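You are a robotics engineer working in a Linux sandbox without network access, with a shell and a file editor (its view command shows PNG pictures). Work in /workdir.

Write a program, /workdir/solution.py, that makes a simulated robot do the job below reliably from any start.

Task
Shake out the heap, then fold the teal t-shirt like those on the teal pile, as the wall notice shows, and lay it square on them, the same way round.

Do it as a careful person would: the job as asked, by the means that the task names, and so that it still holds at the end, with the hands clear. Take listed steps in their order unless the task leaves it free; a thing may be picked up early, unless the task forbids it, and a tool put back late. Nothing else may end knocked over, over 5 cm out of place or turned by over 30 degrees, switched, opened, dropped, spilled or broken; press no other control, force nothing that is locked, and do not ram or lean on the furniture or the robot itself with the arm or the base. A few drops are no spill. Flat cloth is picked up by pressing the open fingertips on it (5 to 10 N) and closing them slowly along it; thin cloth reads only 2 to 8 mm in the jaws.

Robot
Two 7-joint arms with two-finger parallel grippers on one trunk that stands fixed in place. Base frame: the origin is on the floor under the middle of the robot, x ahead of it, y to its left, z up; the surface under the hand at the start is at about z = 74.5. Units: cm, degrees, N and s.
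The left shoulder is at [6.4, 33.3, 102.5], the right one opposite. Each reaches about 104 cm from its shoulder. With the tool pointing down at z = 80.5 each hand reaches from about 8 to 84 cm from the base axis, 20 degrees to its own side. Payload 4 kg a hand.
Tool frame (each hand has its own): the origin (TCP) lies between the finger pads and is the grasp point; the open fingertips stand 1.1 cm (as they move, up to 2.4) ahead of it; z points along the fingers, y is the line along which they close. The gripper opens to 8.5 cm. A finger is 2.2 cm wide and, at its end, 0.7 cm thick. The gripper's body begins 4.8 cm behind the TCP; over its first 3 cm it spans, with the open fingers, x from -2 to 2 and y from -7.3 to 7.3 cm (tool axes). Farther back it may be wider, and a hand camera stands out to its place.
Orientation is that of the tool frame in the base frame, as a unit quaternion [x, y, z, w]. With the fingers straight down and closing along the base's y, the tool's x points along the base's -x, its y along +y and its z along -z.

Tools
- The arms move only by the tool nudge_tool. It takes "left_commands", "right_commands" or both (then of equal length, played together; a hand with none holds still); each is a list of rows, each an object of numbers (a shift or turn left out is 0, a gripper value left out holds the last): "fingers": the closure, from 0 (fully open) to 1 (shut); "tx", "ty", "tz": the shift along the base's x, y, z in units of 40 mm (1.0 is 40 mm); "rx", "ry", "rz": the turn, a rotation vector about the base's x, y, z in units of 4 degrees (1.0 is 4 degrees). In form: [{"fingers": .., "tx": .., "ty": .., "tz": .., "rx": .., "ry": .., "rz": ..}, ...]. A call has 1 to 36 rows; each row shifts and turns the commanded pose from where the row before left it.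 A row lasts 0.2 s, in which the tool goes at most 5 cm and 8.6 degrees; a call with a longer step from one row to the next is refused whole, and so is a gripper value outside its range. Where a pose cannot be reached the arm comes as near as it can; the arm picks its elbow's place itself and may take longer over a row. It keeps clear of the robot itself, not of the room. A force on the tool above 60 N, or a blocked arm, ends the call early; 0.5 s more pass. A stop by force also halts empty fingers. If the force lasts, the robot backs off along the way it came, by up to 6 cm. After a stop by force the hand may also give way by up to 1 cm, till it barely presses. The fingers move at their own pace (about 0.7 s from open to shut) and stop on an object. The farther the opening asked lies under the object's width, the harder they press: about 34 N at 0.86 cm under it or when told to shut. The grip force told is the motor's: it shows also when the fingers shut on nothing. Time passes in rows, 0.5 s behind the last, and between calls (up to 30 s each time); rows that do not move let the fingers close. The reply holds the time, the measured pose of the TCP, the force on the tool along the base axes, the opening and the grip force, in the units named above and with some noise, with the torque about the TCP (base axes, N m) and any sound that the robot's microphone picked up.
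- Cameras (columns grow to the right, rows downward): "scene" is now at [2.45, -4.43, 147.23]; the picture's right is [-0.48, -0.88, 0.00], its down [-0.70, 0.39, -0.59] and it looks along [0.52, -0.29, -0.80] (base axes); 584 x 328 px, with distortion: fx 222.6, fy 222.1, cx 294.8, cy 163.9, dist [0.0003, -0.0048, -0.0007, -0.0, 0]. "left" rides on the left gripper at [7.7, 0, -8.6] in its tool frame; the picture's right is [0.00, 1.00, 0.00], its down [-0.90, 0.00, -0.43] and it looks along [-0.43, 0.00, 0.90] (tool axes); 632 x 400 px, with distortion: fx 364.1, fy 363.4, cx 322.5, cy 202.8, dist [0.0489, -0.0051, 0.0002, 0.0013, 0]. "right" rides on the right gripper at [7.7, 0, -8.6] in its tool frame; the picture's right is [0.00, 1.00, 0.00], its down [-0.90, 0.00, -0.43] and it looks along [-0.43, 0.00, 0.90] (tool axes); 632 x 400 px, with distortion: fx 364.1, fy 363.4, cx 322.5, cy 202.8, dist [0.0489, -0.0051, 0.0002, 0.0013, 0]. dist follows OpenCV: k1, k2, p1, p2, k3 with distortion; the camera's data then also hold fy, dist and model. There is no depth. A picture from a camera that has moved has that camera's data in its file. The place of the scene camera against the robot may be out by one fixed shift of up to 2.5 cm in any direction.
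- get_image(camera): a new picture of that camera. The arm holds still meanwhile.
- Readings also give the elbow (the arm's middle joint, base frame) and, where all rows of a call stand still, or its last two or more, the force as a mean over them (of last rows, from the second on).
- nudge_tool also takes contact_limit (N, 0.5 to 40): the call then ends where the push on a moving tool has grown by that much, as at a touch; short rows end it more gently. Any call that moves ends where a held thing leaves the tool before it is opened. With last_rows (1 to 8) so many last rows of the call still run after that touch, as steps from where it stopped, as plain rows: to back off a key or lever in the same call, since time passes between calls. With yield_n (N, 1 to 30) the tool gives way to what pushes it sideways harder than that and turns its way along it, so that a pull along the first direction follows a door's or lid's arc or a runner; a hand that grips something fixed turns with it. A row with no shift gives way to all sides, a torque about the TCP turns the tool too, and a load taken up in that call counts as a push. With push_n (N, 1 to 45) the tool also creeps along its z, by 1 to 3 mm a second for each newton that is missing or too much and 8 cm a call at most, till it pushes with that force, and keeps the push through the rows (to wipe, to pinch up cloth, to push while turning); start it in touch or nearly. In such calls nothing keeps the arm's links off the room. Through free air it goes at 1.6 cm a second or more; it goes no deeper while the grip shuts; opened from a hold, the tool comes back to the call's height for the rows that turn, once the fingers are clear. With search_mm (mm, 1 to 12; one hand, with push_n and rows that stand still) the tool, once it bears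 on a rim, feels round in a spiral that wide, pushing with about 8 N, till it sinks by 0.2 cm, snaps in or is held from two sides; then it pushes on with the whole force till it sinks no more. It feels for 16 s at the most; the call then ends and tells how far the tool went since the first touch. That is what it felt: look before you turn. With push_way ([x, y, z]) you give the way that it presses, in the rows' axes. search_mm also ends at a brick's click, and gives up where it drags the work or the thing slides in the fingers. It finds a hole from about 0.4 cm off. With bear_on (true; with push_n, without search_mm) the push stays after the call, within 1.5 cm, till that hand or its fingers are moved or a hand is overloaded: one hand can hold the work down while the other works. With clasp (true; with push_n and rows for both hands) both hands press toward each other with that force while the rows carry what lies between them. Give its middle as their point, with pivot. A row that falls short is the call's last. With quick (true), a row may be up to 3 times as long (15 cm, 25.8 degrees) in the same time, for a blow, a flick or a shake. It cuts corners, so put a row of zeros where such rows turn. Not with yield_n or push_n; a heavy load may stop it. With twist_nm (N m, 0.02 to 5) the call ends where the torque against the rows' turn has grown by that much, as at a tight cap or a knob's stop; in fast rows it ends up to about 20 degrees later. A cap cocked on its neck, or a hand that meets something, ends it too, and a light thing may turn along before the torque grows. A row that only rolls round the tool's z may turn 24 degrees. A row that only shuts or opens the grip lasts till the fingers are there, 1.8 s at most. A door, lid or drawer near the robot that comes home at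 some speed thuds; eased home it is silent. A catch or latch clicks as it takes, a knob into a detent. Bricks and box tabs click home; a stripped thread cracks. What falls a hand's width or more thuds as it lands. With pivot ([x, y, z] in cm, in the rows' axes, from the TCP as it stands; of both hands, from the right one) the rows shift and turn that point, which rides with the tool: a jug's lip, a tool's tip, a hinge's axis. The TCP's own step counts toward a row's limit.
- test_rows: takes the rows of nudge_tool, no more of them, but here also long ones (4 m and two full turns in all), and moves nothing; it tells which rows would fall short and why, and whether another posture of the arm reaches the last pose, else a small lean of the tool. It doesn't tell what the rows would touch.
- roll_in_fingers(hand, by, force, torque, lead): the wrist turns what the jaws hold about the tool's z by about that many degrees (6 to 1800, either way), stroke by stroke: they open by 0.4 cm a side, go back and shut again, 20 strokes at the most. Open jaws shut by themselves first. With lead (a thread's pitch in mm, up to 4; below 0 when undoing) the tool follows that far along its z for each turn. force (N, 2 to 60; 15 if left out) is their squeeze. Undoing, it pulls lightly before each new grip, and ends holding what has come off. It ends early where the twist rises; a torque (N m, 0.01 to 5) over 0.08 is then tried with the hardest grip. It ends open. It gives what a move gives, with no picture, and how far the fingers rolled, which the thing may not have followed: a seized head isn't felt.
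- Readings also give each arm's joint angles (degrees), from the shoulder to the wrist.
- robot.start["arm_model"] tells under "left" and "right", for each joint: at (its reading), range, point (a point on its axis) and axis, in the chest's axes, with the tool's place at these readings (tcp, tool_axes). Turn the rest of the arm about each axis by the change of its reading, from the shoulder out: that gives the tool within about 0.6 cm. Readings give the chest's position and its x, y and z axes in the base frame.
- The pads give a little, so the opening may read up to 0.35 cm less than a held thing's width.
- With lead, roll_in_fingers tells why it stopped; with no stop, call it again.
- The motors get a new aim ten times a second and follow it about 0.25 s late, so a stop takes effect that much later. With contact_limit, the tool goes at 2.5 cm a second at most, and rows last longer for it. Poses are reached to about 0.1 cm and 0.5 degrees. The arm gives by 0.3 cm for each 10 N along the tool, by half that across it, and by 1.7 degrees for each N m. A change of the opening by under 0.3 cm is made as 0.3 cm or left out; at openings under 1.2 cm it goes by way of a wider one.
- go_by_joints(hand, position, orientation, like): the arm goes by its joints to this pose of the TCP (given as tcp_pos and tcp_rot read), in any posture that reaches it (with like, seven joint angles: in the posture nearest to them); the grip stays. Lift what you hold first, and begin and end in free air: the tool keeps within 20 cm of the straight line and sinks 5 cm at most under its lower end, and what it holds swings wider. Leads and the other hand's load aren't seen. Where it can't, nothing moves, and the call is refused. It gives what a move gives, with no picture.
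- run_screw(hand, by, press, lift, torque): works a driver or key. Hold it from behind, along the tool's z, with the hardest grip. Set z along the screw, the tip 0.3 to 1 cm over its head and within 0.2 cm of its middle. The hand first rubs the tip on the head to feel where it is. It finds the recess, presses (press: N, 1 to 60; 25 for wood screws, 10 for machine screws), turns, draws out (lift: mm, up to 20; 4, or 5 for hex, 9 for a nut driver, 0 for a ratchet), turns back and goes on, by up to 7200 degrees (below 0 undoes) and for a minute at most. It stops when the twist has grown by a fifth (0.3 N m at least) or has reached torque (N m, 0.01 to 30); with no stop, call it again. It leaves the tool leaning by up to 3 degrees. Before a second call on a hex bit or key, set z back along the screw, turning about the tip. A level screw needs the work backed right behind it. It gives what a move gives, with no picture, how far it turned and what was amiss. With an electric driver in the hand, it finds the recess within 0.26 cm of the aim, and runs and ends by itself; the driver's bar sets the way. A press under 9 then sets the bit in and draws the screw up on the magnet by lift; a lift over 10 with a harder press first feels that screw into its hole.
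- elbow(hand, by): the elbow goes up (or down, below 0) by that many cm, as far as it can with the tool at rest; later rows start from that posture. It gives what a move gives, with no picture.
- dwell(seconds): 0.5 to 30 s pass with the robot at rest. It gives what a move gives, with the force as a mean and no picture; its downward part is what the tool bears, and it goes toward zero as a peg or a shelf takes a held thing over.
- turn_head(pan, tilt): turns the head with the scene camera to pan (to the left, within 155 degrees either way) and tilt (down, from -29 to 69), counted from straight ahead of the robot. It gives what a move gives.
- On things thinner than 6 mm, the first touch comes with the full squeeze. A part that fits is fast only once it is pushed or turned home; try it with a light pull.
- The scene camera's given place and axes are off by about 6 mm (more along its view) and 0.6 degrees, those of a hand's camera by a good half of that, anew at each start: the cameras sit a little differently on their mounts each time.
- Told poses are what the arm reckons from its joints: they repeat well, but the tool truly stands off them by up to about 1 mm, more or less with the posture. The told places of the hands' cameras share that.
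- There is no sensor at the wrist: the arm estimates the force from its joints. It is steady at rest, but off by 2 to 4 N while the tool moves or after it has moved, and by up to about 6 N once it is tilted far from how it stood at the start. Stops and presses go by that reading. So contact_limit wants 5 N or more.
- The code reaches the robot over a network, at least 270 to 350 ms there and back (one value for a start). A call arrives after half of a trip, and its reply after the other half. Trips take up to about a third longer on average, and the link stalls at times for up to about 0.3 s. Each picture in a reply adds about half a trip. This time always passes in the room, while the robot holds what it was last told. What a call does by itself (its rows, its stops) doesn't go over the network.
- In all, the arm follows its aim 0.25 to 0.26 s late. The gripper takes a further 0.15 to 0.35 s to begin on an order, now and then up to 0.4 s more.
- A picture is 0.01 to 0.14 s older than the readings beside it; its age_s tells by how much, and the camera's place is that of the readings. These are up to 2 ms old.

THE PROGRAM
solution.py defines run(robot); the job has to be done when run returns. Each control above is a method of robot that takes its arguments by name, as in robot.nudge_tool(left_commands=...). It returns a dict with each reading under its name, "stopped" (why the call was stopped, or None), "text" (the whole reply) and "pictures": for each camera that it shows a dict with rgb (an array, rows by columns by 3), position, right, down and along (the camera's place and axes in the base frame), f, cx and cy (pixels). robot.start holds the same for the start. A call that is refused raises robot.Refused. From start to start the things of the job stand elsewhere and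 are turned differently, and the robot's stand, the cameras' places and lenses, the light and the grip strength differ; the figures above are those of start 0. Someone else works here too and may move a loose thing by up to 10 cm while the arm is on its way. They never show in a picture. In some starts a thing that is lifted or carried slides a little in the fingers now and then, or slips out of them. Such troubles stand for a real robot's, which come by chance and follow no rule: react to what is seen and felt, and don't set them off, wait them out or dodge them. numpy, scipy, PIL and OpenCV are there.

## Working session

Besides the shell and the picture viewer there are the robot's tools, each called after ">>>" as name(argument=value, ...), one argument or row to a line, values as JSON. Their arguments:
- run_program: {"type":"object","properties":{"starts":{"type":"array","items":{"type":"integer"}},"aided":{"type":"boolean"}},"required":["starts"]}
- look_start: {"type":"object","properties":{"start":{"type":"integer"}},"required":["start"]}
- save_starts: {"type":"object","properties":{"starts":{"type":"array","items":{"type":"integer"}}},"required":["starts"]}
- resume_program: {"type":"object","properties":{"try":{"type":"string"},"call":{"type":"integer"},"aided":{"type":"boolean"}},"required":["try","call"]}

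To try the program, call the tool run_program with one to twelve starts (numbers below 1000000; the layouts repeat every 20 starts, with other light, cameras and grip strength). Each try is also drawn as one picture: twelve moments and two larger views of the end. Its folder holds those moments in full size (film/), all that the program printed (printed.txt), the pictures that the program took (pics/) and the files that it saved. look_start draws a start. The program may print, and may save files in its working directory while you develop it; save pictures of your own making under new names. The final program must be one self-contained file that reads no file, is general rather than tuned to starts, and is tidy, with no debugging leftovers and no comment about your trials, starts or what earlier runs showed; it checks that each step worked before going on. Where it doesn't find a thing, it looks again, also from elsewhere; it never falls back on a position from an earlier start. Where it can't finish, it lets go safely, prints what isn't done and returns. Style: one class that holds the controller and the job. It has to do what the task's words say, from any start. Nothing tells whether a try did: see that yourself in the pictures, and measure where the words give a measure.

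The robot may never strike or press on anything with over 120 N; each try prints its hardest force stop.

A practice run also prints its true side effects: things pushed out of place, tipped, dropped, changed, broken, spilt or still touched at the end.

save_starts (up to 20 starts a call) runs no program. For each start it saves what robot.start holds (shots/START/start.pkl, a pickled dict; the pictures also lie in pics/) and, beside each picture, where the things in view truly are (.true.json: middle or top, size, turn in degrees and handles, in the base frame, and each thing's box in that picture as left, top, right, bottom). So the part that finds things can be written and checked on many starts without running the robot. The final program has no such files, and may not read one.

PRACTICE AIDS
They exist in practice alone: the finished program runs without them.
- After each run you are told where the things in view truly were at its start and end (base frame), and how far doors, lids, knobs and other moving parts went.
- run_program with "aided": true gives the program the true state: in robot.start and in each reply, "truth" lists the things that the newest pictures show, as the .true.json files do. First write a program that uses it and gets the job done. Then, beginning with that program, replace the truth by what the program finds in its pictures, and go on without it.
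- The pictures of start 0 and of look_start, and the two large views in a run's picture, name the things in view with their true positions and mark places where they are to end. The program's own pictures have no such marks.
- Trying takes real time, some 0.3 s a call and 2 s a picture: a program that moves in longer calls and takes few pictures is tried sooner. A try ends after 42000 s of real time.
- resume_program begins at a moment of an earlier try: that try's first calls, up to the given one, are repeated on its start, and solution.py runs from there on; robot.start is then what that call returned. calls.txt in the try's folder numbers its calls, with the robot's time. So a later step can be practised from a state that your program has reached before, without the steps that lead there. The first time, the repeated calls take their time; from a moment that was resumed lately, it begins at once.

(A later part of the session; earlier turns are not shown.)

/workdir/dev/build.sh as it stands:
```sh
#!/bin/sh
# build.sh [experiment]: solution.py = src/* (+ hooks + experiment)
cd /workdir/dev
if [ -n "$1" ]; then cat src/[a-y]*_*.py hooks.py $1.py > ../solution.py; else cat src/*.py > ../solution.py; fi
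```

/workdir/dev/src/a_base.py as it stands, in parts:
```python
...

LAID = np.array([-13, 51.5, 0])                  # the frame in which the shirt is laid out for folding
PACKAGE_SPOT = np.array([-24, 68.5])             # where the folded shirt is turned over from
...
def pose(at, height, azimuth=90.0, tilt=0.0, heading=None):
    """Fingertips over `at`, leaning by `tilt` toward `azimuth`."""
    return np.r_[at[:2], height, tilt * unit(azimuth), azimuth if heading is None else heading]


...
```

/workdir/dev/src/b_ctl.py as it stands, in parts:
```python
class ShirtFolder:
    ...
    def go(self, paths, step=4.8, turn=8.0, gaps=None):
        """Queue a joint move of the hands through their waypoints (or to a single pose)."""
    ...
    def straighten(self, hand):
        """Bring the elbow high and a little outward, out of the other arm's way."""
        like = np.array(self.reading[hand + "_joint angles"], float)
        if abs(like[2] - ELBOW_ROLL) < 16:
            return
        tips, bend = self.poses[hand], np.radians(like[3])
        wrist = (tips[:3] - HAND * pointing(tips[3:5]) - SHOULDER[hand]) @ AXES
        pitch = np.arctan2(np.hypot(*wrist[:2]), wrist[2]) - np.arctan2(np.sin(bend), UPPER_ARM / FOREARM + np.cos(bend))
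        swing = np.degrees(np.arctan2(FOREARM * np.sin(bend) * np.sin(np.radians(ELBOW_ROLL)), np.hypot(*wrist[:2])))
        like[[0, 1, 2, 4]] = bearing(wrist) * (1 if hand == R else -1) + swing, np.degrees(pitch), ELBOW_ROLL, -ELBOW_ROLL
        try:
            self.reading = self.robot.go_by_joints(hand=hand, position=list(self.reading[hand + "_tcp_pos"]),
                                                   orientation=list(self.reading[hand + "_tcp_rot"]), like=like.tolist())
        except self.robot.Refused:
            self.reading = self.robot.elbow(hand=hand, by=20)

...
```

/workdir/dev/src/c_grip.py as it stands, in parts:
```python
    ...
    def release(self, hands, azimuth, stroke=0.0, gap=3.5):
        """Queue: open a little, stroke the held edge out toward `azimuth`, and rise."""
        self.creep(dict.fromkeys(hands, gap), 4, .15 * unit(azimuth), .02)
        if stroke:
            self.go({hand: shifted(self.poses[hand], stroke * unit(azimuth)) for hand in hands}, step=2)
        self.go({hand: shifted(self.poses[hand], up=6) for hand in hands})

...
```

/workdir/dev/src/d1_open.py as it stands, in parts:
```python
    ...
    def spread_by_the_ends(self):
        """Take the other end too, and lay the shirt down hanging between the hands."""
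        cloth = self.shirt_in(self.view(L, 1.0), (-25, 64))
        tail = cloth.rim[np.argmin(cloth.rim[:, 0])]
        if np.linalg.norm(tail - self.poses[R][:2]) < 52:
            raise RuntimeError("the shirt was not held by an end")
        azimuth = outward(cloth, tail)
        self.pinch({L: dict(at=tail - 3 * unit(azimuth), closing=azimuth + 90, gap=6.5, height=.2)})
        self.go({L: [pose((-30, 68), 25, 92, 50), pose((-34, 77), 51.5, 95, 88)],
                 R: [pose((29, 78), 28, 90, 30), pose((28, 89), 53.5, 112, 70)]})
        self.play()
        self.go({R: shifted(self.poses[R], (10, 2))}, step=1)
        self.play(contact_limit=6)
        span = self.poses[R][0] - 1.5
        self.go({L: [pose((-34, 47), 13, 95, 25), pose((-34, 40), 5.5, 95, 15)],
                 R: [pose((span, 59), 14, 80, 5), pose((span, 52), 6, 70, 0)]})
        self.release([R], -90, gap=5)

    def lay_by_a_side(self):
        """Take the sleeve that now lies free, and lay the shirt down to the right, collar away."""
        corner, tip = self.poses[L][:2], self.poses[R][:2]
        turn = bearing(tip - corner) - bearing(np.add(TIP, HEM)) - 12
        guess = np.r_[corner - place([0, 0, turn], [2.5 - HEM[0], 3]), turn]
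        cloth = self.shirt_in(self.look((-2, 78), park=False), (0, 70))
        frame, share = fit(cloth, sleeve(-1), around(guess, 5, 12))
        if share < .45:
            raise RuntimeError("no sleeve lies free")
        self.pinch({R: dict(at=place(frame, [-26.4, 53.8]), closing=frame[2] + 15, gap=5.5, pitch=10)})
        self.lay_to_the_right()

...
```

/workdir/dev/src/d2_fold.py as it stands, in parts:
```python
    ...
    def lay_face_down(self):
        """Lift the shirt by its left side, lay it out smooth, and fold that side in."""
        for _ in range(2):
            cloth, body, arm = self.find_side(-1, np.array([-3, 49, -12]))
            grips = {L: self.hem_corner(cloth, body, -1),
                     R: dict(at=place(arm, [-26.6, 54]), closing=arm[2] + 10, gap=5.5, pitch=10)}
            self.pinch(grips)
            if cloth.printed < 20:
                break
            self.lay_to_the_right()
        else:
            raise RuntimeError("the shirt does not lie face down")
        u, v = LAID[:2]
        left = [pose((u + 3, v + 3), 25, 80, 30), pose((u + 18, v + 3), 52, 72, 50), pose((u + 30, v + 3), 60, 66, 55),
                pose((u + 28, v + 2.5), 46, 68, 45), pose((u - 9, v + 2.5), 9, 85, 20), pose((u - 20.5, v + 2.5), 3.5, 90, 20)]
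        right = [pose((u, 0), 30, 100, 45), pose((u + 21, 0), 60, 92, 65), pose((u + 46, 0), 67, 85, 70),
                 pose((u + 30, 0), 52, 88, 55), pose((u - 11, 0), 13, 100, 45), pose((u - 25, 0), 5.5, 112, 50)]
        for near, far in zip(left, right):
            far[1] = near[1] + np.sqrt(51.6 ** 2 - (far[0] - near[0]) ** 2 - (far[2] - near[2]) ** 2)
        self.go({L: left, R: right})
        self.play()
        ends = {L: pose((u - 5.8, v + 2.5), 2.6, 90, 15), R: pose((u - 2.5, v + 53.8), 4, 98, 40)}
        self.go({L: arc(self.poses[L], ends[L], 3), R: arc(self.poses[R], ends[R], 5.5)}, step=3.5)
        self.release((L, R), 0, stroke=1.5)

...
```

```bash
cd /workdir/dev; for s in 0 1; do cut -c1-230 ../runs/025_start$s/log.txt; done; for s in 2 3; do tail -12 ../runs/025_start$s/log.txt | cut -c1-230; done
```

```text
begin 17:01:38
#2[7.8|23] look<find_pile(26) L[-34.   38.1  16. ] F[1 0 1] g8.52 q58,34,33,90,-29,50,36 R[60.  70.9 51. ] F[-2  0  0] g8.52 q-88,30,15,27,-18,102,48
#3 pic right shirt [[-12.4, 63.4, 0.4], [-15.1, 73.8, 0.2], [-0.7, 64.8, 1.2], [-19.2, 65.9, 0.1]] neck [-10.   83.7   0.5] open 0.12 top 14.4
#4[11.0] joints left like[ 26.  31. -18.  90.  18.  50.  36.] q[37. 31.  0. 89. -4. 46. 16.] None
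#5[13.6] joints right like[-98.  29. -18.  27.  18. 102.  48.] q[-98.  31. -19.  26.   6. 102.  41.] None
   fit find_pile [65.5 76.1 -5.8] 0.85
== hang_and_shake
#6[17.6|50] look<find_heap(15) R[-10.1  69.   51. ] F[-1  1  0] g8.52 q-25,22,-48,46,36,104,-51
#7 pic right
#8[19.9] joints left like[ 26.  31. -18.  89.  18.  46.  16.] q[ 28.  32. -14.  88.   7.  46.   7.] None
#9[22.2] joints right like[-11.  17. -18.  47.  18. 103. -51.] q[-14.  18. -23.  48.  24. 100. -45.] None
#10[23.4|65] look<find_heap(1) R[-11.7  67.1  51. ] F[-1  2  0] g8.52
#11 pic right
#12[27.8|111] pinch<hang_and_shake(14) R[-1.6 67.6 -0.4] F[0 0 9] g6.08 q-33,44,-23,105,28,36,1
#13[30.5|210] pinch<hang_and_shake(6) R[-1.5 67.6  1.5] F[0 1 0] g0.55
#14[35.8|429] hang_and_shake(18) R[-36.  68.  80.] F[-4  1 -2] g0.43 q-3,16,-35,43,43,49,-27
#15[40.9|609] hang_and_shake(12) R[-36.   68.   80.1] F[-5  2 -3] g0.43 q-2,16,-33,44,43,49,-27
#16[47.6|873] hang_and_shake(25) L[-31.  52.  30.] F[0 0 0] g8.52 q36,34,-12,63,7,53,-1 R[31. 64. 11.] F[ 0  0 -1] g0.43 q-51,23,16,113,-9,45,17
#17 pic scene shirt [[-34.2, 61.3, 0.1], [-5.5, 70.0, 1.2], [29.8, 61.5, 11.3], [-14.3, 66.8, 0.3]] neck [ 8.7 56.4  0.2] open 0.29 top 13.1 pile [65.7 76.2 -4. ] [65.8 76.6 -7. ]
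== spread_by_the_ends
#18 pic left shirt [[-34.2, 61.3, 0.1], [-5.5, 70.0, 1.2], [29.8, 61.5, 11.4], [-14.3, 66.8, 0.3]] neck [ 8.7 56.4  0.2] open 0.29 top 13.1 pile [65.7 76.2 -4. ] [65.8 76.6 -7. ]
#19[51.8|1028] pinch<spread_by_the_ends(10) L[-32.8  64.6   0.1] F[-1  0  4] g6.55 q23,83,-36,26,1,56,66
#20[54.6|1169] pinch<spread_by_the_ends(6) L[-32.5  64.7   2.3] F[0 1 1] g0.43
#21[58.8|1436] spread_by_the_ends(12) L[-34.   77.1  51.5] F[0 2 2] g0.40 q43,49,4,39,1,10,-3 R[28.  89.  53.4] F[-6  1  0] g0.43 q-78,10,-1,89,-71,54,86
#22[63.8|1690] spread_by_the_ends(11) R[37.7 91.  53.5] F[-10   0   0] g0.43 q-85,20,3,74,-71,65,86
== lay_by_a_side
#23[72.0|2040] look<lay_by_a_side(32) L[-34.4  39.9   5.4] F[1 2 0] g0.40 q38,42,-1,92,1,32,0 R[-1.6 72.  51.1] F[-2 -1  0] g8.47 q-22,13,-12,52,14,96,-32
#24 pic right shirt [[-35.3, 34.4, 5.6], [-37.8, 38.3, -34.3], [-35.3, 41.8, -66.8], [-37.8, 45.6, -44.1]] neck [-36.4  46.5 -58.6] open 0.06 top 8.3
ERROR the shirt is not in view
begin 17:01:39
#2[8.2|26] look<find_pile(26) L[-34.  38.  16.] F[ 0 -1  0] g8.53 q50,32,22,90,-21,48,29 R[59.8 71.  51.2] F[ 0  0 -1] g8.53 q-88,29,14,28,-17,102,47
#3 pic right shirt [[-9.5, 83.8, 0.4], [-6.9, 73.3, 0.2], [-21.4, 82.4, 1.2], [-2.8, 81.3, 0.1]] neck [-11.9  63.5   0.5] open 0.12 top 14.4
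#4[12.0] joints left like[ 26.  31. -18.  90.  18.  48.  29.] q[31. 32. -9. 88.  3. 46. 10.] None
#5[15.3] joints right like[-98.  29. -18.  28.  18. 102.  47.] q[-98.  31. -20.  26.   6. 102.  40.] None
   fit find_pile [64.  78.4  0.8] 0.9
== hang_and_shake
#6[20.0|53] look<find_heap(15) R[-10.   69.1  51. ] F[ 1  1 -1] g8.53 q-24,21,-45,47,34,102,-50
#7 pic right
#8[22.7] joints right like[-11.  17. -18.  47.  18. 102. -50.] q[-15.  18. -26.  48.  25. 100. -45.] None
#9[24.7|65] look<find_heap(1) R[-10.5  68.3  50.9] F[2 2 0] g8.53
#10 pic right
#11[28.9|112] pinch<hang_and_shake(14) R[-20.4  79.9  -0.3] F[0 0 4] g6.04 q-18,66,-28,53,28,66,1
#12[31.0|195] pinch<hang_and_shake(6) R[-20.1  79.8   1.5] F[ 0 -1 -1] g0.84
#13[35.3|389] hang_and_shake(17) R[-36.1  68.1  80.1] F[-2  2  1] g0.59 q0,16,-31,42,41,50,-26
#14[40.5|570] hang_and_shake(12) R[-36.  68.  80.] F[-1  1  0] g0.59 q0,15,-29,44,40,48,-27
#15[46.3|818] hang_and_shake(25) L[-31.   52.1  29.9] F[0 0 0] g8.53 q38,34,-7,64,3,52,1 R[31.  63.9 11. ] F[ 0  0 -1] g0.59 q-47,23,21,113,-12,45,20
#16 pic scene shirt [[-36.7, 59.9, 0.8], [-8.1, 64.9, 0.2], [32.3, 66.1, 12.5], [-20.4, 66.3, 0.1]] neck [11.7 60.5  0.1] open 0.27 top 14.2 pile [64.  78.6  1. ] [63.5 79.1 -1. ]
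== spread_by_the_ends
#17 pic left
#18[50.7|987] pinch<spread_by_the_ends(12) L[-34.4  60.4   0.2] F[ 0 -1  4] g6.57 q56,77,22,30,8,62,-72
#19[53.1|1102] pinch<spread_by_the_ends(6) L[-34.2  60.5   2.1] F[-1 -1  0] g0.68
#20[56.8|1334] spread_by_the_ends(14) L[-34.1  77.   51.3] F[ 1 -1 -1] g0.68 q41,50,-2,39,14,11,-12 R[27.9 89.1 53.6] F[-3  0  0] g0.59 q-80,10,-3,88,-70,53,85
#21[61.8|1613] spread_by_the_ends(11) R[37.7 91.  53.4] F[-5  1  0] g0.65 q-87,21,0,74,-71,64,86
== lay_by_a_side
#22[69.8|2005] look<lay_by_a_side(32) L[-34.4  40.    5.5] F[ 1  0 -3] g0.68 q33,42,-8,91,10,32,-6 R[-1.6 71.9 51. ] F[ 0  1 -2] g8.53 q-26,13,-19,53,16,95,-33
#23 pic right shirt [[-35.6, 42.4, 4.2], [-36.9, 38.7, -33.5], [-22.0, 36.0, -65.5], [-26.7, 42.4, -41.6]] neck [-34.4  39.4 -56.6] open 0.07 top 8.6
ERROR the shirt is not in view
#16 pic scene shirt [[-36.1, 64.1, 0.7], [-12.7, 67.5, 1.9], [32.2, 65.9, 11.5], [-20.2, 71.5, 0.1]] neck [10.3 61.4  0.2] open 0.25 top 13.5 pile [65.9 76.7 11. ] [64.7 76.9  8. ]
== spread_by_the_ends
#17 pic left
#18[51.5|940] pinch<spread_by_the_ends(12) L[-34.5  64.3   0.3] F[-3  1  1] g6.55 q59,80,26,29,12,55,-73
#19[52.5|977] bear<pinch(1) L[-34.4  64.4   0.3] F[-3  0  6] g6.61
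#20[55.2|1100] pinch<spread_by_the_ends(6) L[-34.3  64.    1.2] F[-3 -1 -2] g0.64
#21[59.0|1295] spread_by_the_ends(13) L[-34.1  77.   51.5] F[-5 -1 -3] g0.29 q41,50,-2,38,16,11,-14 R[28.  89.1 53.6] F[-1  0  2] g0.43 q-80,10,-3,88,-71,53,86
#22[63.9|1540] spread_by_the_ends(11) R[37.9 91.  53.5] F[-4  1  1] g0.49 q-88,20,-2,74,-69,63,85
== lay_by_a_side
#23[71.9|1887] look<lay_by_a_side(32) L[-34.1  39.9   5.5] F[ 0  0 -2] g0.29 q33,42,-9,92,11,32,-8 R[-1.9 72.  51. ] F[ 0 -1  2] g8.53 q-26,13,-20,53,16,95,-34
#24 pic right shirt [[-34.2, 41.2, 6.4], [-36.3, 39.0, -36.0], [-34.9, 38.1, -70.8], [-31.6, 31.7, -46.6]] neck [-28.1  44.8 -61. ] open 0.07 top 8.2
ERROR the shirt is not in view
#17[49.2|805] hang_and_shake(25) L[-31.   52.   29.9] F[0 1 1] g8.51 q38,34,-7,63,3,53,1 R[31. 64. 11.] F[0 0 0] g0.55 q-51,23,16,113,-9,45,18
#18 pic scene shirt [[-35.7, 61.2, 1.7], [-9.1, 66.1, 0.5], [29.3, 61.7, 10.7], [-17.2, 70.6, 0.3]] neck [ 7.1 57.5  0.2] open 0.28 top 13.0 pile [53.1 71.2  0. ] [52.8 71.8 -3. ]
== spread_by_the_ends
#19 pic left
#20[53.6|947] pinch<spread_by_the_ends(11) L[-31.9  63.5   0.5] F[-1  1  5] g6.55 q24,82,-31,26,-3,58,68
#21[56.4|1067] pinch<spread_by_the_ends(6) L[-31.7  63.5   1.9] F[0 2 1] g0.37
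#22[59.8|1249] spread_by_the_ends(13) L[-34.   77.   51.4] F[ 0  2 -1] g0.37 q44,49,6,38,-4,11,-1 R[28.  89.  53.6] F[-2 -1  2] g0.55 q-85,10,-9,88,-69,52,85
#23[64.8|1510] spread_by_the_ends(11) R[37.7 91.1 53.5] F[-4  0  0] g0.63 q-92,21,-8,74,-67,62,84
== lay_by_a_side
#24[72.1|1864] look<lay_by_a_side(32) L[-34.3  40.    5.5] F[0 0 0] g0.37 q38,42,1,92,-2,31,3 R[-1.9 71.9 51. ] F[-1  0  1] g8.51 q-30,14,-26,53,19,96,-35
#25 pic right shirt [[-36.6, 37.0, 7.3], [-41.1, 34.9, -33.5], [-37.6, 39.3, -68.2], [-33.5, 44.5, -42.8]] neck [-39.7  42.4 -57.4] open 0.07 top 9.5
ERROR the shirt is not in view
```

View /workdir/runs/025_start1/film.png

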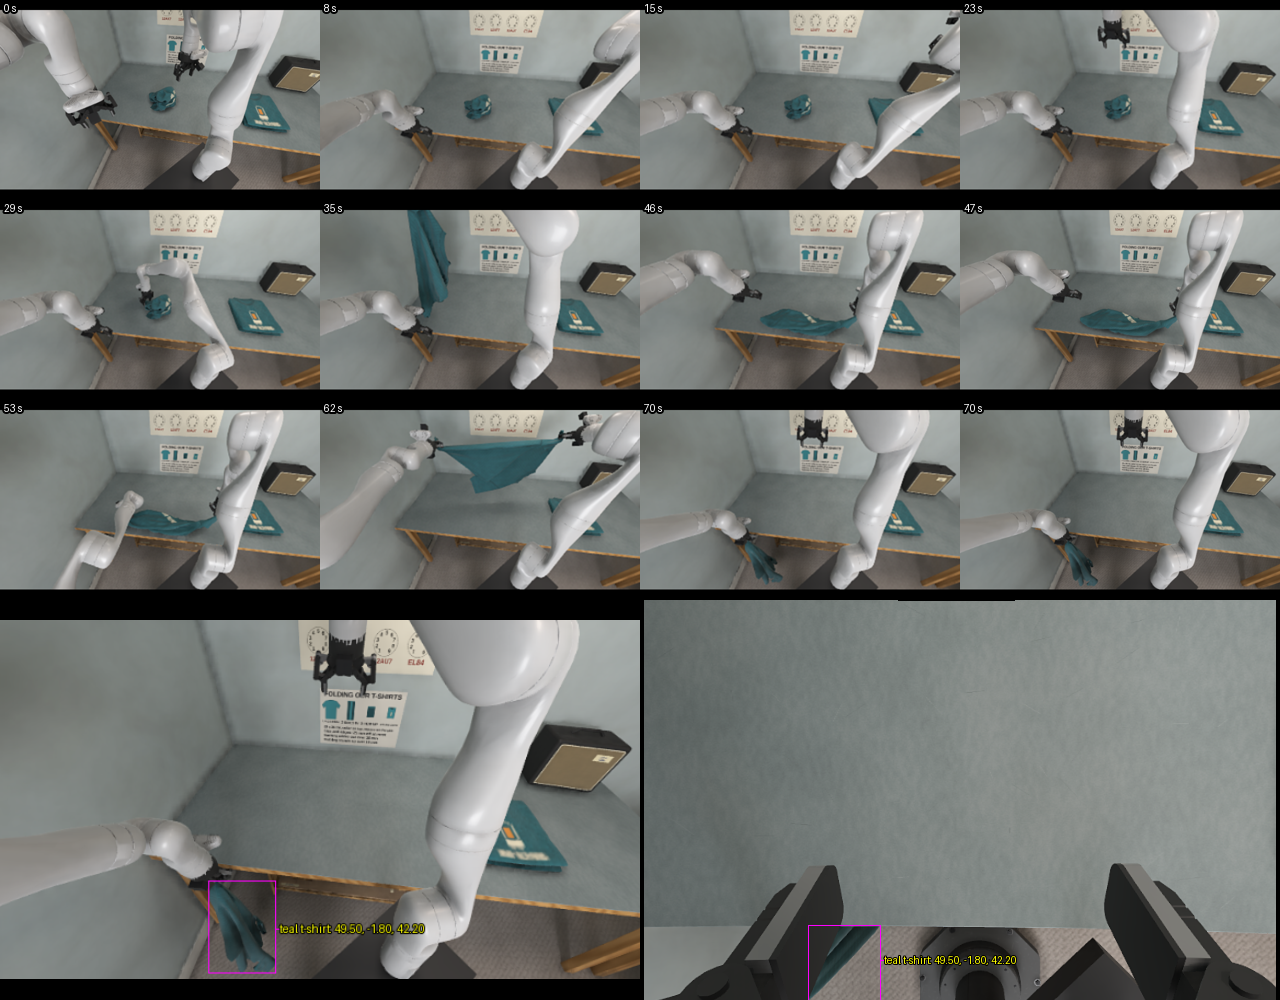

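```bash
cd /workdir/dev; python3 - <<'E'
s=open('src/d1_open.py').read()
i=s.index('        self.go({L: [pose((-30, 68), 25'); j=s.index('    def lay_by_a_side')
s=s[:i]+'''        span = np.linalg.norm(self.poses[R][:2] - self.poses[L][:2]) + 4
        right = np.sqrt(span ** 2 - 12 ** 2) - 34
        self.go({L: [pose((-32, 68), 22, 92, 50), pose((-34, 77), 51.5, 95, 88), pose((-34, 77), 43, 95, 80),
                     pose((-34, 54), 12, 95, 30), pose((-34, 49), 4, 95, 20)],
                 R: [pose((right - 2, 78), 25, 90, 30), pose((right, 89), 53.5, 112, 70), pose((right, 89), 45, 108, 60),
                     pose((right, 63), 13, 80, 5), pose((right, 58), 5, 70, 0)]})
        self.release([R], -90, gap=5)

'''+s[j:]
open('src/d1_open.py','w').write(s)
s=open('src/a_base.py').read()
s=s.replace("LAID = np.array([-13, 51.5, 0])  ","LAID = np.array([-11.5, 52, 0])  ")
open('src/a_base.py','w').write(s)
s=open('src/b_ctl.py').read()
s=s.replace("ELBOW_ROLL) < 16:","ELBOW_ROLL) < 20:")
open('src/b_ctl.py','w').write(s)
s=open('src/d2_fold.py').read()
i=s.index('        left = [pose('); j=s.index('        for near, far in')
s=s[:i]+'''        left = [pose((u + 2, v + 3), 25, 80, 30), pose((u + 16, v + 3), 52, 72, 50), pose((u + 28, v + 3), 60, 66, 55),
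                pose((u + 27, v + 3.5), 46, 68, 45), pose((u - 9, v + 3), 9, 85, 20), pose((u - 20.5, v + 3), 3.5, 90, 20)]
        right = [pose((u - 1, 0), 30, 100, 45), pose((u + 19, 0), 60, 92, 65), pose((u + 45, 0), 67, 85, 70),
                 pose((u + 29, 0), 52, 88, 55), pose((u - 12, 0), 13, 100, 45), pose((u - 26, 0), 5.5, 112, 50)]
'''+s[j:]
s=s.replace("pose((u - 5.8, v + 2.5), 2.6, 90, 15), R: pose((u - 2.5, v + 53.8), 4, 98, 40)","pose((u - 6, v + 3), 2.6, 90, 15), R: pose((u - 3, v + 54), 4, 98, 40)")
open('src/d2_fold.py','w').write(s)
E
./build.sh x25; python3 dry2.py 1 2>&1 | sed -n '18,75p' | cut -c1-200;  for s in 0 2 3; do python3 dry2.py $s 2>&1 | grep -E "ERROR|Trace|Error|reach" | cut -c1-220; done
```

```text
   ! clear (41.0, 1.9, 2.4, 0) j6 [30. 48.] dq 26
#16[44.6|1] hang_and_shake(25) L[-31.  52.  30.] F[0 0 0] g8.50 q35,34,-11,63,7,53,-1 R[31. 64. 11.] F[0 0 0] g0.40 q-48,23,21,113,-11,45,20
#17 pic scene
== spread_by_the_ends
#18 pic left
#19[48.5|1] pinch<spread_by_the_ends(11) L[-31.8  63.2  -0.1] F[0 0 4] g6.50 q25,82,-33,25,2,59,64
#20[50.6|1] pinch<spread_by_the_ends(6) L[-31.6  63.4   2.3] F[0 0 0] g0.40 q25,80,-32,25,2,60,64
diag [-18.8  35.8 -32.4]
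== lay_by_a_side
#21[55.9|2] look<lay_by_a_side(22) L[-34.   56.8  15.7] F[0 0 0] g0.40 q40,44,0,76,0,24,0 R[31.6 66.1 16.8] F[0 0 0] g0.40 q-54,14,17,115,-15,43,28
#22[61.0|2] look<lay_by_a_side(21) L[-34.  49.   4.] F[0 0 0] g0.40 q39,50,0,78,0,32,1 R[-2. 72. 51.] F[0 0 0] g8.50 q-12,12,1,54,9,94,-29
#23 pic right
   fit lay_by_a_side [-18.7  35.9 -32.2] 1.0
#24[65.3|2] pinch<lay_by_a_side(15) R[-12.3  96.1  -0.5] F[0 0 8] g5.50 q-16,74,5,29,2,70,-45
#25[67.4|2] pinch<lay_by_a_side(6) R[-12.1  96.2   1.9] F[0 0 0] g0.40 q-17,73,5,27,2,73,-45
== lay_face_down
#26[74.5|2] look<find_side(31) L[ 4.7 49.2 12.2] F[0 0 0] g0.40 q71,48,-3,71,14,31,-19 R[19.4 96.3 13.4] F[0 0 0] g0.40 q-48,40,-5,83,8,30,-9
#27[81.4|2] look<find_side(30) L[-34.  38.  16.] F[0 0 0] g4.50 q29,32,-11,89,4,45,9 R[-15.  54.  51.] F[0 0 0] g8.50 q1,12,-30,56,27,104,-66
   ! clear (12.4, 2.2, 0.2, 8) j6 [ 29. 104.] dq 8
#28 pic right
#29[84.5|2] look<find_side(9) R[-8.7 93.3 51. ] F[0 0 0] g8.50 q-21,37,-22,24,31,86,-30
#30 pic right
   fit find_side [ -4.2  48.9 -11.1] 1.0
   fit find_side [ -4.2  49.1 -11. ] 1.0
#31[88.6|3] pinch<lay_face_down(14) L[-24.6  56.1  -0.4] F[0 0 8] g4.50 q44,71,-8,37,7,62,7 R[-20.  108.1  -0. ] F[0 0 9] g5.50 q-14,81,-11,24,41,48,-51
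#32[90.7|3] pinch<lay_face_down(6) L[-24.4  56.2   2. ] F[0 0 0] g0.40 q44,69,-8,36,7,65,7 R[-19.8 108.2   2.4] F[0 0 0] g0.40 q-14,80,-12,23,40,49,-50
#33[95.6|3] lay_face_down(20) L[16.3 55.1 57.6] F[0 0 0] g0.40 q78,40,-4,28,17,48,-14 R[ 30.7 103.8  64.4] F[0 0 0] g0.40 q-71,27,-33,45,19,44,-3
#34[100.3|3] lay_face_down(19) L[-32.   55.    3.5] F[0 0 0] g0.40 q38,58,-7,62,6,40,0 R[-37.5 106.3   5.5] F[0 0 0] g0.40 q-6,81,-11,24,46,30,-45
   ! clear (11.0, 2.8, 0.7, 3) j6 [30. 64.] dq 7
== fold_right_side
#35[107.6|3] look<find_side(32) L[-34.  38.  16.] F[0 0 0] g3.50 q30,32,-10,89,3,45,10 R[ 2.5 54.  51. ] F[0 0 0] g8.50 q-35,-12,-25,77,6,95,-34
#36 pic right
#37[110.7|3] look<find_side(9) R[ 4.5 94.  51. ] F[0 0 0] g8.50 q-35,34,-18,25,19,89,-17
#38 pic right
   fit find_side [-11.4  51.9   0.1] 1.0
   fit find_side [-11.6  52.1  -0.3] 1.0
#39[114.8|4] pinch<fold_right_side(14) L[ 9.8 55.2 -0.1] F[0 0 9] g4.50 q78,76,5,30,10,54,-37 R[ 22.  100.6  -0.4] F[0 0 8] g4.50 q-53,67,-16,47,17,57,-5
   ! clear (11.8, 1.9, 0.3, 10) j6 [42. 83.] dq 12
#40[116.9|4] pinch<fold_right_side(6) L[10.  55.4  1.8] F[0 0 0] g0.40 q78,74,5,29,10,56,-37 R[ 22.2 100.8   1.5] F[0 0 0] g0.40 q-53,66,-16,46,17,60,-4
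   ! clear (11.8, 1.9, 0.2, 5) j6 [55. 60.] dq 2
== fold_hem
#41[124.0|4] look<fold_hem(31) L[-34.  38.  16.] F[0 0 0] g3.50 q30,32,-11,89,4,45,9 R[-11.5  94.   51. ] F[0 0 0] g8.50 q-16,37,-9,26,23,81,-31
   ! clear (12.3, 1.9, 0.3, 0) j6 [35. 82.] dq 6
#42 pic right
#43[126.9|4] look<fold_hem(8) R[-11.5  56.   51. ] F[0 0 0] g8.50 q4,7,-16,61,21,100,-58
#44 pic right
   box fold_hem [-11.2  85.3   0. ] [29.0, 66.53]
#45[131.4|4] pinch<fold_hem(16) L[-23.9  52.5  -0.2] F[0 0 8] g4.00 q53,67,15,44,-15,64,-87 R[ 1.5 52.5 -0.2] F[0 0 6] g4.00 q-6,32,-1,136,25,11,26
#46[133.5|4] pinch<fold_hem(6) L[-23.7  52.6   2.2] F[0 0 0] g0.40 q53,66,15,42,-14,67,-87 R[ 1.6 52.6  2.2] F[0 0 0] g0.40 q-10,28,-6,135,24,17,28
#47 pic left
#48 pic right
#49[139.4|4] fold_hem(21) L[-24.2  72.    2.4] F[0 0 0] g0.40 q50,77,14,27,-18,40,-86 R[ 1.7 72.   2.4] F[0 0 0] g0.40 q-31,54,-5,75,-2,71,73
#50 pic left
#51 pic right
== fetch_pile
#52[146.7|5] look<find_package(28) L[-34.  38.  16.] F[0 0 0] g3.00 q27,32,-15,88,7,45,7 R[-18.   62.5  51. ] F[0 0 0] g8.50 q20,20,13,43,12,102,-49
#53 pic right
#54[150.5] joints right like[  5.  20. -18.  43.  18. 102. -49.] q[  6.  21. -14.  42.  24. 104. -55.] None
```

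>>> run_program(
  starts=[0,1,3,2],
  aided=true,
)

```text
start 0: the program ran to its end; ended at 243 s after 81 calls; force stops 0; side effects: shop pile was pushed out of place; picture: runs/026_start0/film.png
truly, at the start (base frame, cm): teal t-shirt middle [60.8, -42.1, 78.9], its own corners (two of the hem, then the upper outer ends) [[53.6, -36.0, 74.9], [62.9, -41.5, 74.7], [46.3, -45.3, 75.7], [60.2, -33.0, 74.6]], the middle of its top edge [66.3, -52.1, 75.0], 12% lying open
truly, at the end (base frame, cm): teal t-shirt middle [34.1, -57.1, 80.0], its own corners (two of the hem, then the upper outer ends) [[47.5, -59.7, 79.2], [34.3, -55.4, 81.2], [38.0, -68.3, 78.6], [35.0, -64.1, 78.9]], the middle of its top edge [45.0, -73.4, 78.6], 27% lying open

start 1: the program ran to its end; ended at 231 s after 80 calls; force stops 0; side effects: shop pile was pushed out of place; shop tee is still touched; picture: runs/026_start1/film.png
truly, at the start (base frame, cm): teal t-shirt middle [58.8, -46.5, 78.9], its own corners (two of the hem, then the upper outer ends) [[66.0, -52.5, 74.9], [56.7, -47.0, 74.7], [73.4, -43.2, 75.7], [59.5, -55.5, 74.6]], the middle of its top edge [53.3, -36.5, 75.0], 12% lying open
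truly, at the end (base frame, cm): teal t-shirt middle [38.4, -48.9, 80.2], its own corners (two of the hem, then the upper outer ends) [[50.4, -53.5, 79.8], [38.2, -45.7, 79.3], [49.4, -48.7, 78.5], [44.4, -46.7, 79.5]], the middle of its top edge [50.7, -65.2, 78.6], 29% lying open; folded teal t-shirt middle [40.7, -50.9, 77.4], turned -136.0 degrees; folded teal t-shirt middle [40.7, -51.6, 75.4], turned -138.0 degrees

start 3: the program ran to its end; ended at 236 s after 81 calls; force stops 0; side effects: shop pile was pushed out of place; picture: runs/026_start3/film.png
truly, at the start (base frame, cm): teal t-shirt middle [60.8, -42.1, 78.9], its own corners (two of the hem, then the upper outer ends) [[53.6, -36.0, 74.9], [62.9, -41.5, 74.7], [46.3, -45.3, 75.7], [60.2, -33.0, 74.6]], the middle of its top edge [66.3, -52.1, 75.0], 12% lying open
truly, at the end (base frame, cm): teal t-shirt middle [43.7, -55.2, 80.1], its own corners (two of the hem, then the upper outer ends) [[55.8, -49.3, 78.6], [49.6, -50.1, 78.6], [48.1, -56.1, 78.6], [46.4, -57.2, 78.9]], the middle of its top edge [57.1, -66.6, 78.6], 27% lying open

start 2: the program ran to its end; ended at 105 s after 35 calls; force stops 0; side effects: shop tee is still touched; picture: runs/026_start2/film.png
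truly, at the start (base frame, cm): teal t-shirt middle [58.8, -46.5, 78.9], its own corners (two of the hem, then the upper outer ends) [[66.0, -52.5, 74.9], [56.7, -47.0, 74.7], [73.4, -43.2, 75.7], [59.5, -55.5, 74.6]], the middle of its top edge [53.3, -36.5, 75.0], 12% lying open
truly, at the end (base frame, cm): teal t-shirt middle [63.2, -45.1, 75.6], its own corners (two of the hem, then the upper outer ends) [[30.7, -37.4, 74.6], [54.7, -19.2, 74.6], [95.4, -43.5, 74.6], [48.1, -72.3, 74.6]], the middle of its top edge [80.2, -63.8, 75.4], 68% lying open
```

```bash
cd /workdir/dev
cut -c1-210 ../runs/026_start0/log.txt | sed -n '18,200p'; tail -14 ../runs/026_start2/log.txt | cut -c1-230; for s in 0 1 3 2; do ls ../runs/026_start$s/pics | grep png | tr '\n' ' '; echo; done
```

```text
#16 pic scene shirt [[-34.9, 68.2, 0.5], [-5.8, 67.0, 1.4], [29.8, 62.4, 11.2], [-11.2, 70.4, 0.3]] neck [ 4.9 62.6  5.5] open 0.24 top 13.9 pile [65.7 76.2 -4. ] [65.8 76.6 -7. ]
== spread_by_the_ends
#17 pic left
#18[49.8|1079] pinch<spread_by_the_ends(10) L[-32.2  68.7   0.4] F[2 0 6] g6.55 q60,82,33,29,5,45,-62
#19[53.0|1204] pinch<spread_by_the_ends(6) L[-32.   68.6   2.4] F[1 0 2] g0.53
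== lay_by_a_side
#20[58.4|1433] look<lay_by_a_side(21) L[-34.   56.6  15.5] F[1 2 1] g0.53 q38,44,-4,76,7,24,-5 R[32.1 65.9 16.6] F[-2  1  1] g0.53 q-65,14,5,114,-10,43,25
#21[64.2|1675] look<lay_by_a_side(21) L[-34.   49.    3.9] F[0 2 1] g0.53 q37,51,-4,78,6,32,-4 R[-1.9 72.  51. ] F[-1 -1  0] g8.52 q-20,13,-10,53,13,94,-32
#22 pic right shirt [[-34.3, 51.1, 3.4], [-5.8, 69.4, 0.1], [35.3, 57.8, 1.4], [-10.4, 82.5, 0.1]] neck [22.9 70.3  0.2] open 0.46 top 7.2
   fit lay_by_a_side [-25.9  26.3 -47.9] 0.9
#23[68.6|1849] pinch<lay_by_a_side(14) R[-3.4 82.6 -0.1] F[ 0 -1  8] g5.56 q-19,52,-2,81,16,43,-71
#24[70.9|1927] pinch<lay_by_a_side(6) R[-3.1 82.4  1.4] F[-1  0  0] g0.79 q-20,50,-2,80,15,45,-70
   ! stopped in row 6 (right hand): the held thing left the tool; the commanded pose is now the measured one
#25[72.8|1995] pinch<lay_by_a_side(1) R[-3.3 82.4  1.8] F[0 0 0] g0.20
== lay_face_down
#26[81.0|2290] look<find_side(31) L[ 1.5 49.5 15.3] F[1 2 0] g0.53 q66,44,-8,74,21,32,-23 R[15.8 96.7 16.7] F[-2 -1  0] g0.20 q-53,38,-17,83,20,30,-19
#27[88.9|2462] look<find_side(31) L[-33.9  38.   15.9] F[0 0 2] g4.49 q26,33,-17,89,9,45,6 R[-14.8  54.1  51. ] F[-2 -1  0] g8.47 q-7,13,-42,56,31,105,-68
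#28 pic right shirt [[11.2, 46.7, -7.7], [-20.9, 47.9, -5.2], [-27.7, 95.6, 1.4], [22.8, 94.7, 1.5]] neck [  4.7 105.6   0.2] open 0.8 top 2.9
#29[92.2|2473] look<find_side(9) R[-8.6 93.3 50.9] F[-3  1  0] g8.47
#30 pic right
   fit find_side [-0.3 46.9 -3.6] 0.98
   fit find_side [ -5.5  40.9 -10.4] 0.92
#31[96.6|2501] pinch<lay_face_down(14) L[-21.4  51.5   0. ] F[0 0 6] g4.51 q46,63,-11,56,12,52,-8 R[-22.   99.7   0.2] F[-1  1  7] g5.52 q-15,79,-29,24,46,63,-48
#32[99.5|2571] pinch<lay_face_down(6) L[-21.2  51.2   1.7] F[0 0 0] g0.29 R[-21.9  99.7   1.8] F[-1  0  1] g0.40
#33[104.5|2699] lay_face_down(20) L[16.4 55.1 58. ] F[1 4 0] g0.29 q77,40,-9,27,22,49,-16 R[ 31.1 103.6  64.9] F[-6 -3 -1] g0.40 q-78,29,-48,45,32,46,-9
#34[109.2|2818] lay_face_down(19) L[-32.   55.    3.4] F[ 1  2 -1] g0.29 q35,59,-12,61,14,41,-4 R[-37.3 106.2   4. ] F[-2  1  0] g0.40 q-8,84,-22,23,60,32,-48
== fold_right_side
#35[117.3|2931] look<find_side(32) L[-33.9  38.   16. ] F[1 1 1] g3.55 q26,32,-17,88,9,46,5 R[ 2.3 54.3 52.2] F[-1  0  2] g8.52 q-53,-13,-35,74,1,96,-28
#36 pic right shirt [[12.7, 50.6, 0.9], [-19.9, 50.1, 2.5], [-19.7, 103.7, 1.2], [19.5, 101.4, 1.4]] neck [-15.1 113.8   0.2] open 0.71 top 3.0
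#37[120.7|2941] look<find_side(9) R[ 4.5 94.  50.9] F[-3 -1  0] g8.52
#38 pic right
   fit find_side [-9.7 48.9  4.7] 0.98
   fit find_side [-7.8 48.2  6.4] 0.98
#39[125.3|2964] pinch<fold_right_side(15) L[11.3 54.   0.4] F[1 1 7] g4.60 q80,76,2,28,17,57,-46 R[ 19.6 100.6   0.1] F[-1  0  5] g4.56 q-57,69,-32,48,34,59,-9
#40[128.7|3067] pinch<fold_right_side(6) L[11.4 54.   1.3] F[1 1 2] g0.24 R[ 19.6 100.4   1.1] F[-1  1  1] g0.32
== fold_hem
#41[136.6|3195] look<fold_hem(31) L[-34.  38.  16.] F[1 0 0] g3.52 q25,33,-18,88,10,46,4 R[-11.4  94.   51. ] F[-3  0  1] g8.52 q-20,38,-24,26,36,82,-34
#42 pic right shirt [[-1.3, 49.8, 1.8], [-19.0, 50.0, 2.4], [-18.7, 103.6, 1.0], [-17.0, 97.3, 3.8]] neck [-14.1 113.5   0.2] open 0.51 top 4.0
#43[140.5|3205] look<fold_hem(8) R[-11.6  56.1  51. ] F[-2  1  0] g8.52
#44 pic right
   box fold_hem [-10.5  81.6   3. ] [28.1, 67.56]
#45[145.6|3238] pinch<fold_hem(17) L[-20.8  47.8  -0. ] F[0 0 5] g4.04 q55,60,10,60,-10,54,-94 R[ 3.8 50.5  0.1] F[1 1 8] g4.08 q-12,31,-9,139,50,14,3
#46[148.5|3322] pinch<fold_hem(6) L[-20.7  47.8   2. ] F[0 1 0] g0.32 R[ 4.  50.5  2.1] F[ 0  2 -1] g0.32
#47 pic left shirt [[-2.0, 49.9, 3.5], [-16.5, 48.0, 4.8], [-19.0, 102.6, 1.0], [-17.1, 96.2, 3.8]] neck [-14.4 112.6   0.2] open 0.51 top 4.8
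#48 pic right
#49[155.2|3501] fold_hem(19) L[-22.2  70.4   7.5] F[0 0 2] g0.32 q50,73,10,26,-12,48,-93 R[ 2.9 70.6  7.6] F[ 2  0 -1] g0.32 q-40,49,-21,77,9,75,67
#50 pic left shirt [[-1.7, 72.8, 6.1], [-20.7, 72.8, 6.5], [-15.6, 75.2, 1.0], [-14.1, 69.4, 3.1]] neck [-10.6  85.1   0.2] open 0.3 top 9.2
#51 pic right
== fetch_pile
#52[163.7|3611] look<find_package(28) L[-34.   38.1  16.1] F[1 1 0] g3.04 q25,33,-18,88,10,46,5 R[-18.   62.6  50.8] F[-2  1  1] g8.47 q11,20,-4,44,20,102,-52
#53 pic right shirt [[-1.0, 73.7, 1.0], [-21.1, 72.4, 0.3], [-15.6, 75.2, 1.0], [-14.0, 69.3, 2.7]] neck [-10.6  85.1   0.2] open 0.31 top 4.9
   box find_package [-9. 67.  2.] [28.5, 39.95]
#54[168.8|3641] slide_package<fetch_pile(17) R[-20.8  68.2  -0.4] F[2 1 4] g8.52 q-11,54,-20,79,21,50,32
#55[171.1|3707] slide_package<fetch_pile(7) R[-35.9  69.7  -0.8] F[4 0 5] g8.56
#56[176.0|3750] look<find_package(16) R[-24.1  62.5  50.6] F[-1  2  1] g8.47 q19,27,2,34,19,103,-54
#57 pic right shirt [[-6.2, 75.0, 1.0], [-35.2, 73.5, 0.1], [-19.0, 77.9, 0.9], [-19.4, 72.8, 1.5]] neck [-12.1  86.5   0.2] open 0.34 top 6.8
#58[178.9] joints right like[ 12.  26. -18.  34.  18. 103. -54.] q[ 14.  27.  -9.  34.  26. 104. -57.] None
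   box find_package [-18.4  69.4  -4.5] [36.2, 39.73]
#59[183.7|3774] look<find_pile(19) R[65.7 69.9 50.9] F[-3  0  0] g8.47 q-87,33,41,26,-41,101,57
#60 pic right
#61[188.2] joints right like[-104.   31.  -18.   26.   18.  101.   57.] q[-104.   34.  -23.   24.    6.   98.   45.] None
   fit find_pile [65.3 76.  -6. ] 0.81
#62[193.3|3799] push_pile<move_pile(19) R[82.6 79.7 -0.1] F[1 0 3] g8.47 q-85,78,8,25,17,61,-62
#63[197.9|3822] push_pile<move_pile(18) R[40.9 68.4 -0.9] F[0 0 2] g8.47 q-76,44,-5,103,5,34,-71
#64[202.1|3831] look<find_pile(16) R[21.7 58.4 51. ] F[-1  0  0] g8.47 q-78,-14,-15,79,-10,93,16
#65 pic right
   fit find_pile [21.8 66.2 -3.6] 0.76
#66[208.7|3853] push_pile<move_pile(24) R[34.8 66.8 -0.8] F[-2  0  1] g8.47 q-70,40,-4,111,5,28,-77
#67[213.5|3867] look<find_pile(16) R[15.7 58.9 50.9] F[-2  0  1] g8.47 q-66,-14,-17,79,-7,93,2
#68 pic right
   fit find_pile [15.6 64.9 -3. ] 0.77
== turn_over
#69[217.1|3879] look<turn_over(8) R[-18.6  63.5  50.9] F[0 0 1] g8.47
#70 pic right
#71[220.6] joints right like[  5.  22. -18.  38.  18. 111. -62.] q[  5.  23. -15.  39.  25. 105. -54.] None
#72[224.4|3918] pinch<turn_over(14) L[-31.9  55.1   0.5] F[0 1 7] g5.04 q26,61,-20,68,7,30,9 R[-22.7  82.6   0.5] F[-2 -1  8] g5.04 q2,61,-4,65,37,50,-74
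#73[227.8|4016] pinch<turn_over(6) L[-31.7  54.9   1.7] F[-1  1  0] g0.29 R[-22.2  82.6   1.9] F[-2 -1  0] g0.32
#74 pic left shirt [[-7.2, 75.4, 1.0], [-36.1, 73.2, 0.2], [-20.1, 78.2, 1.5], [-20.4, 73.2, 1.6]] neck [-13.6  86.8   0.2] open 0.33 top 6.7 pile [16.  64.8 -1. ] [16.4 65.5 -4. ]
#75 pic right shirt [[-7.2, 75.4, 1.0], [-36.1, 73.2, 0.2], [-20.1, 78.2, 1.4], [-20.4, 73.2, 1.6]] neck [-13.6  86.8   0.2] open 0.33 top 6.7 pile [16.  64.8 -1. ] [16.4 65.5 -4. ]
#76[233.5|4196] turn_over(17) L[25.7 49.8 11. ] F[0 1 0] g0.29 q83,66,-4,36,11,46,-41 R[27.1 77.9 10.9] F[0 1 0] g0.32 q-92,55,-39,75,-2,70,17
#77 pic left shirt [[8.6, 75.8, 4.7], [13.6, 63.6, 5.8], [21.4, 74.9, 4.3], [20.6, 70.1, 4.7]] neck [21.  82.5  4.1] open 0.25 top 12.9 pile [16.  64.8 -1. ] [16.4 65.5 -4. ]
#78 pic right shirt [[8.6, 75.8, 4.7], [13.6, 63.6, 5.8], [21.4, 74.9, 4.3], [20.6, 70.1, 4.7]] neck [21.  82.5  4.1] open 0.25 top 12.8 pile [16.  64.8 -1. ] [16.4 65.5 -4. ]
#79[241.2|4313] look<find_package(24) L[-34.  38.  16.] F[ 2 -1  1] g2.95 q28,32,-14,88,7,46,7 R[15.6 59.  51. ] F[-2  0  0] g8.52 q-111,-20,-36,78,-24,98,21
#80 pic right shirt [[8.6, 75.8, 4.7], [14.9, 63.4, 6.7], [21.4, 75.2, 4.1], [20.6, 70.1, 4.4]] neck [20.1 83.7  4.1] open 0.27 top 9.4
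   box find_package [15.5 66.  -3. ] [29.13, 39.7]
#81 pic scene
#27[82.2|2173] look<find_side(31) L[-34.   37.3  15.4] F[-1  0  0] g4.47 q23,34,-22,88,13,47,2 R[-14.5  54.7  51.3] F[-1  0  0] g8.47 q-8,13,-42,56,32,105,-68
#28 pic right shirt [[11.2, 48.2, -25.6], [-19.9, 47.4, -13.0], [-17.4, 87.4, 0.1], [10.2, 46.4, 2.7]] neck [13.6 76.6  0.2] open 0.38 top 5.7
#29[86.2|2185] look<find_side(9) R[-8.7 93.3 51. ] F[-1  0  1] g8.47
#30 pic right
   fit find_side [  3.1  44.1 -13.9] 0.74
   fit find_side [ -5.   29.2 -21.1] 0.49
#31[90.4|2215] pinch<lay_face_down(13) L[-16.8  52.4   0.1] F[-1 -1  6] g4.52 q47,66,-18,50,18,56,-2 R[-10.3  89.8  -0.1] F[-1  0  7] g5.57 q-28,65,-30,58,40,58,-60
#32[92.7|2303] pinch<lay_face_down(6) L[-16.7  52.2   1.5] F[-1  0 -3] g0.29 q47,65,-17,49,18,58,-2 R[-10.1  89.8   1.4] F[0 0 1] g0.29 q-29,63,-30,58,38,60,-59
   ! stopped in row 6 (right hand): the held thing left the tool; the commanded pose is now the measured one
#33[94.5|2371] pinch<lay_face_down(1) L[-16.7  52.3   2. ] F[-2  1 -3] g0.29 R[-10.1  89.9   1.8] F[0 0 0] g0.29
#34[99.4|2514] lay_face_down(20) L[16.2 55.9 58.3] F[ 1 19 -1] g0.29 q76,41,-13,28,26,47,-17 R[ 31.1 102.8  65.7] F[ -8 -20  -2] g0.23 q-79,28,-48,45,30,46,-7
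#35[104.5|2625] lay_face_down(19) L[-31.9  56.2   4.9] F[-3 13 -4] g0.29 q35,58,-14,63,17,38,-6 R[-37.3 104.5   1.3] F[  0 -14   4] g0.23 q-8,84,-20,26,57,31,-49
   ! stopped in row 19 (right hand): the arm was blocked; the commanded pose is now the measured one
ERROR a move was stopped: stopped in row 19 (right hand): the arm was blocked; the commanded pose is now the measured one
000_left.png 000_right.png 000_scene.png 004_right.png 009_right.png 013_right.png 023_scene.png 024_left.png 032_right.png 041_right.png 043_right.png 052_right.png 054_right.png 060_right.png 062_right.png 066_left.png 067_right.png 070_left.png 071_right.png 074_right.png 079_right.png 082_right.png 089_right.png 093_right.png 095_right.png 100_left.png 101_right.png 103_left.png 104_right.png 107_right.png 108_scene.png 
000_left.png 000_right.png 000_scene.png 004_right.png 009_right.png 013_right.png 023_scene.png 024_left.png 032_right.png 041_right.png 043_right.png 052_right.png 054_right.png 060_right.png 062_right.png 067_left.png 068_right.png 071_left.png 072_right.png 075_right.png 080_right.png 083_right.png 090_right.png 094_right.png 096_right.png 101_left.png 102_right.png 104_left.png 105_right.png 
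000_left.png 000_right.png 000_scene.png 004_right.png 009_right.png 012_right.png 015_right.png 025_scene.png 026_left.png 034_right.png 042_right.png 044_right.png 053_right.png 055_right.png 061_right.png 063_right.png 067_left.png 068_right.png 071_left.png 072_right.png 074_right.png 079_right.png 082_right.png 087_right.png 091_right.png 093_right.png 097_left.png 099_right.png 101_left.png 102_right.png 105_right.png 107_scene.png 
000_left.png 000_right.png 000_scene.png 004_right.png 009_right.png 013_right.png 023_scene.png 024_left.png 032_right.png 041_right.png 043_right.png 
```

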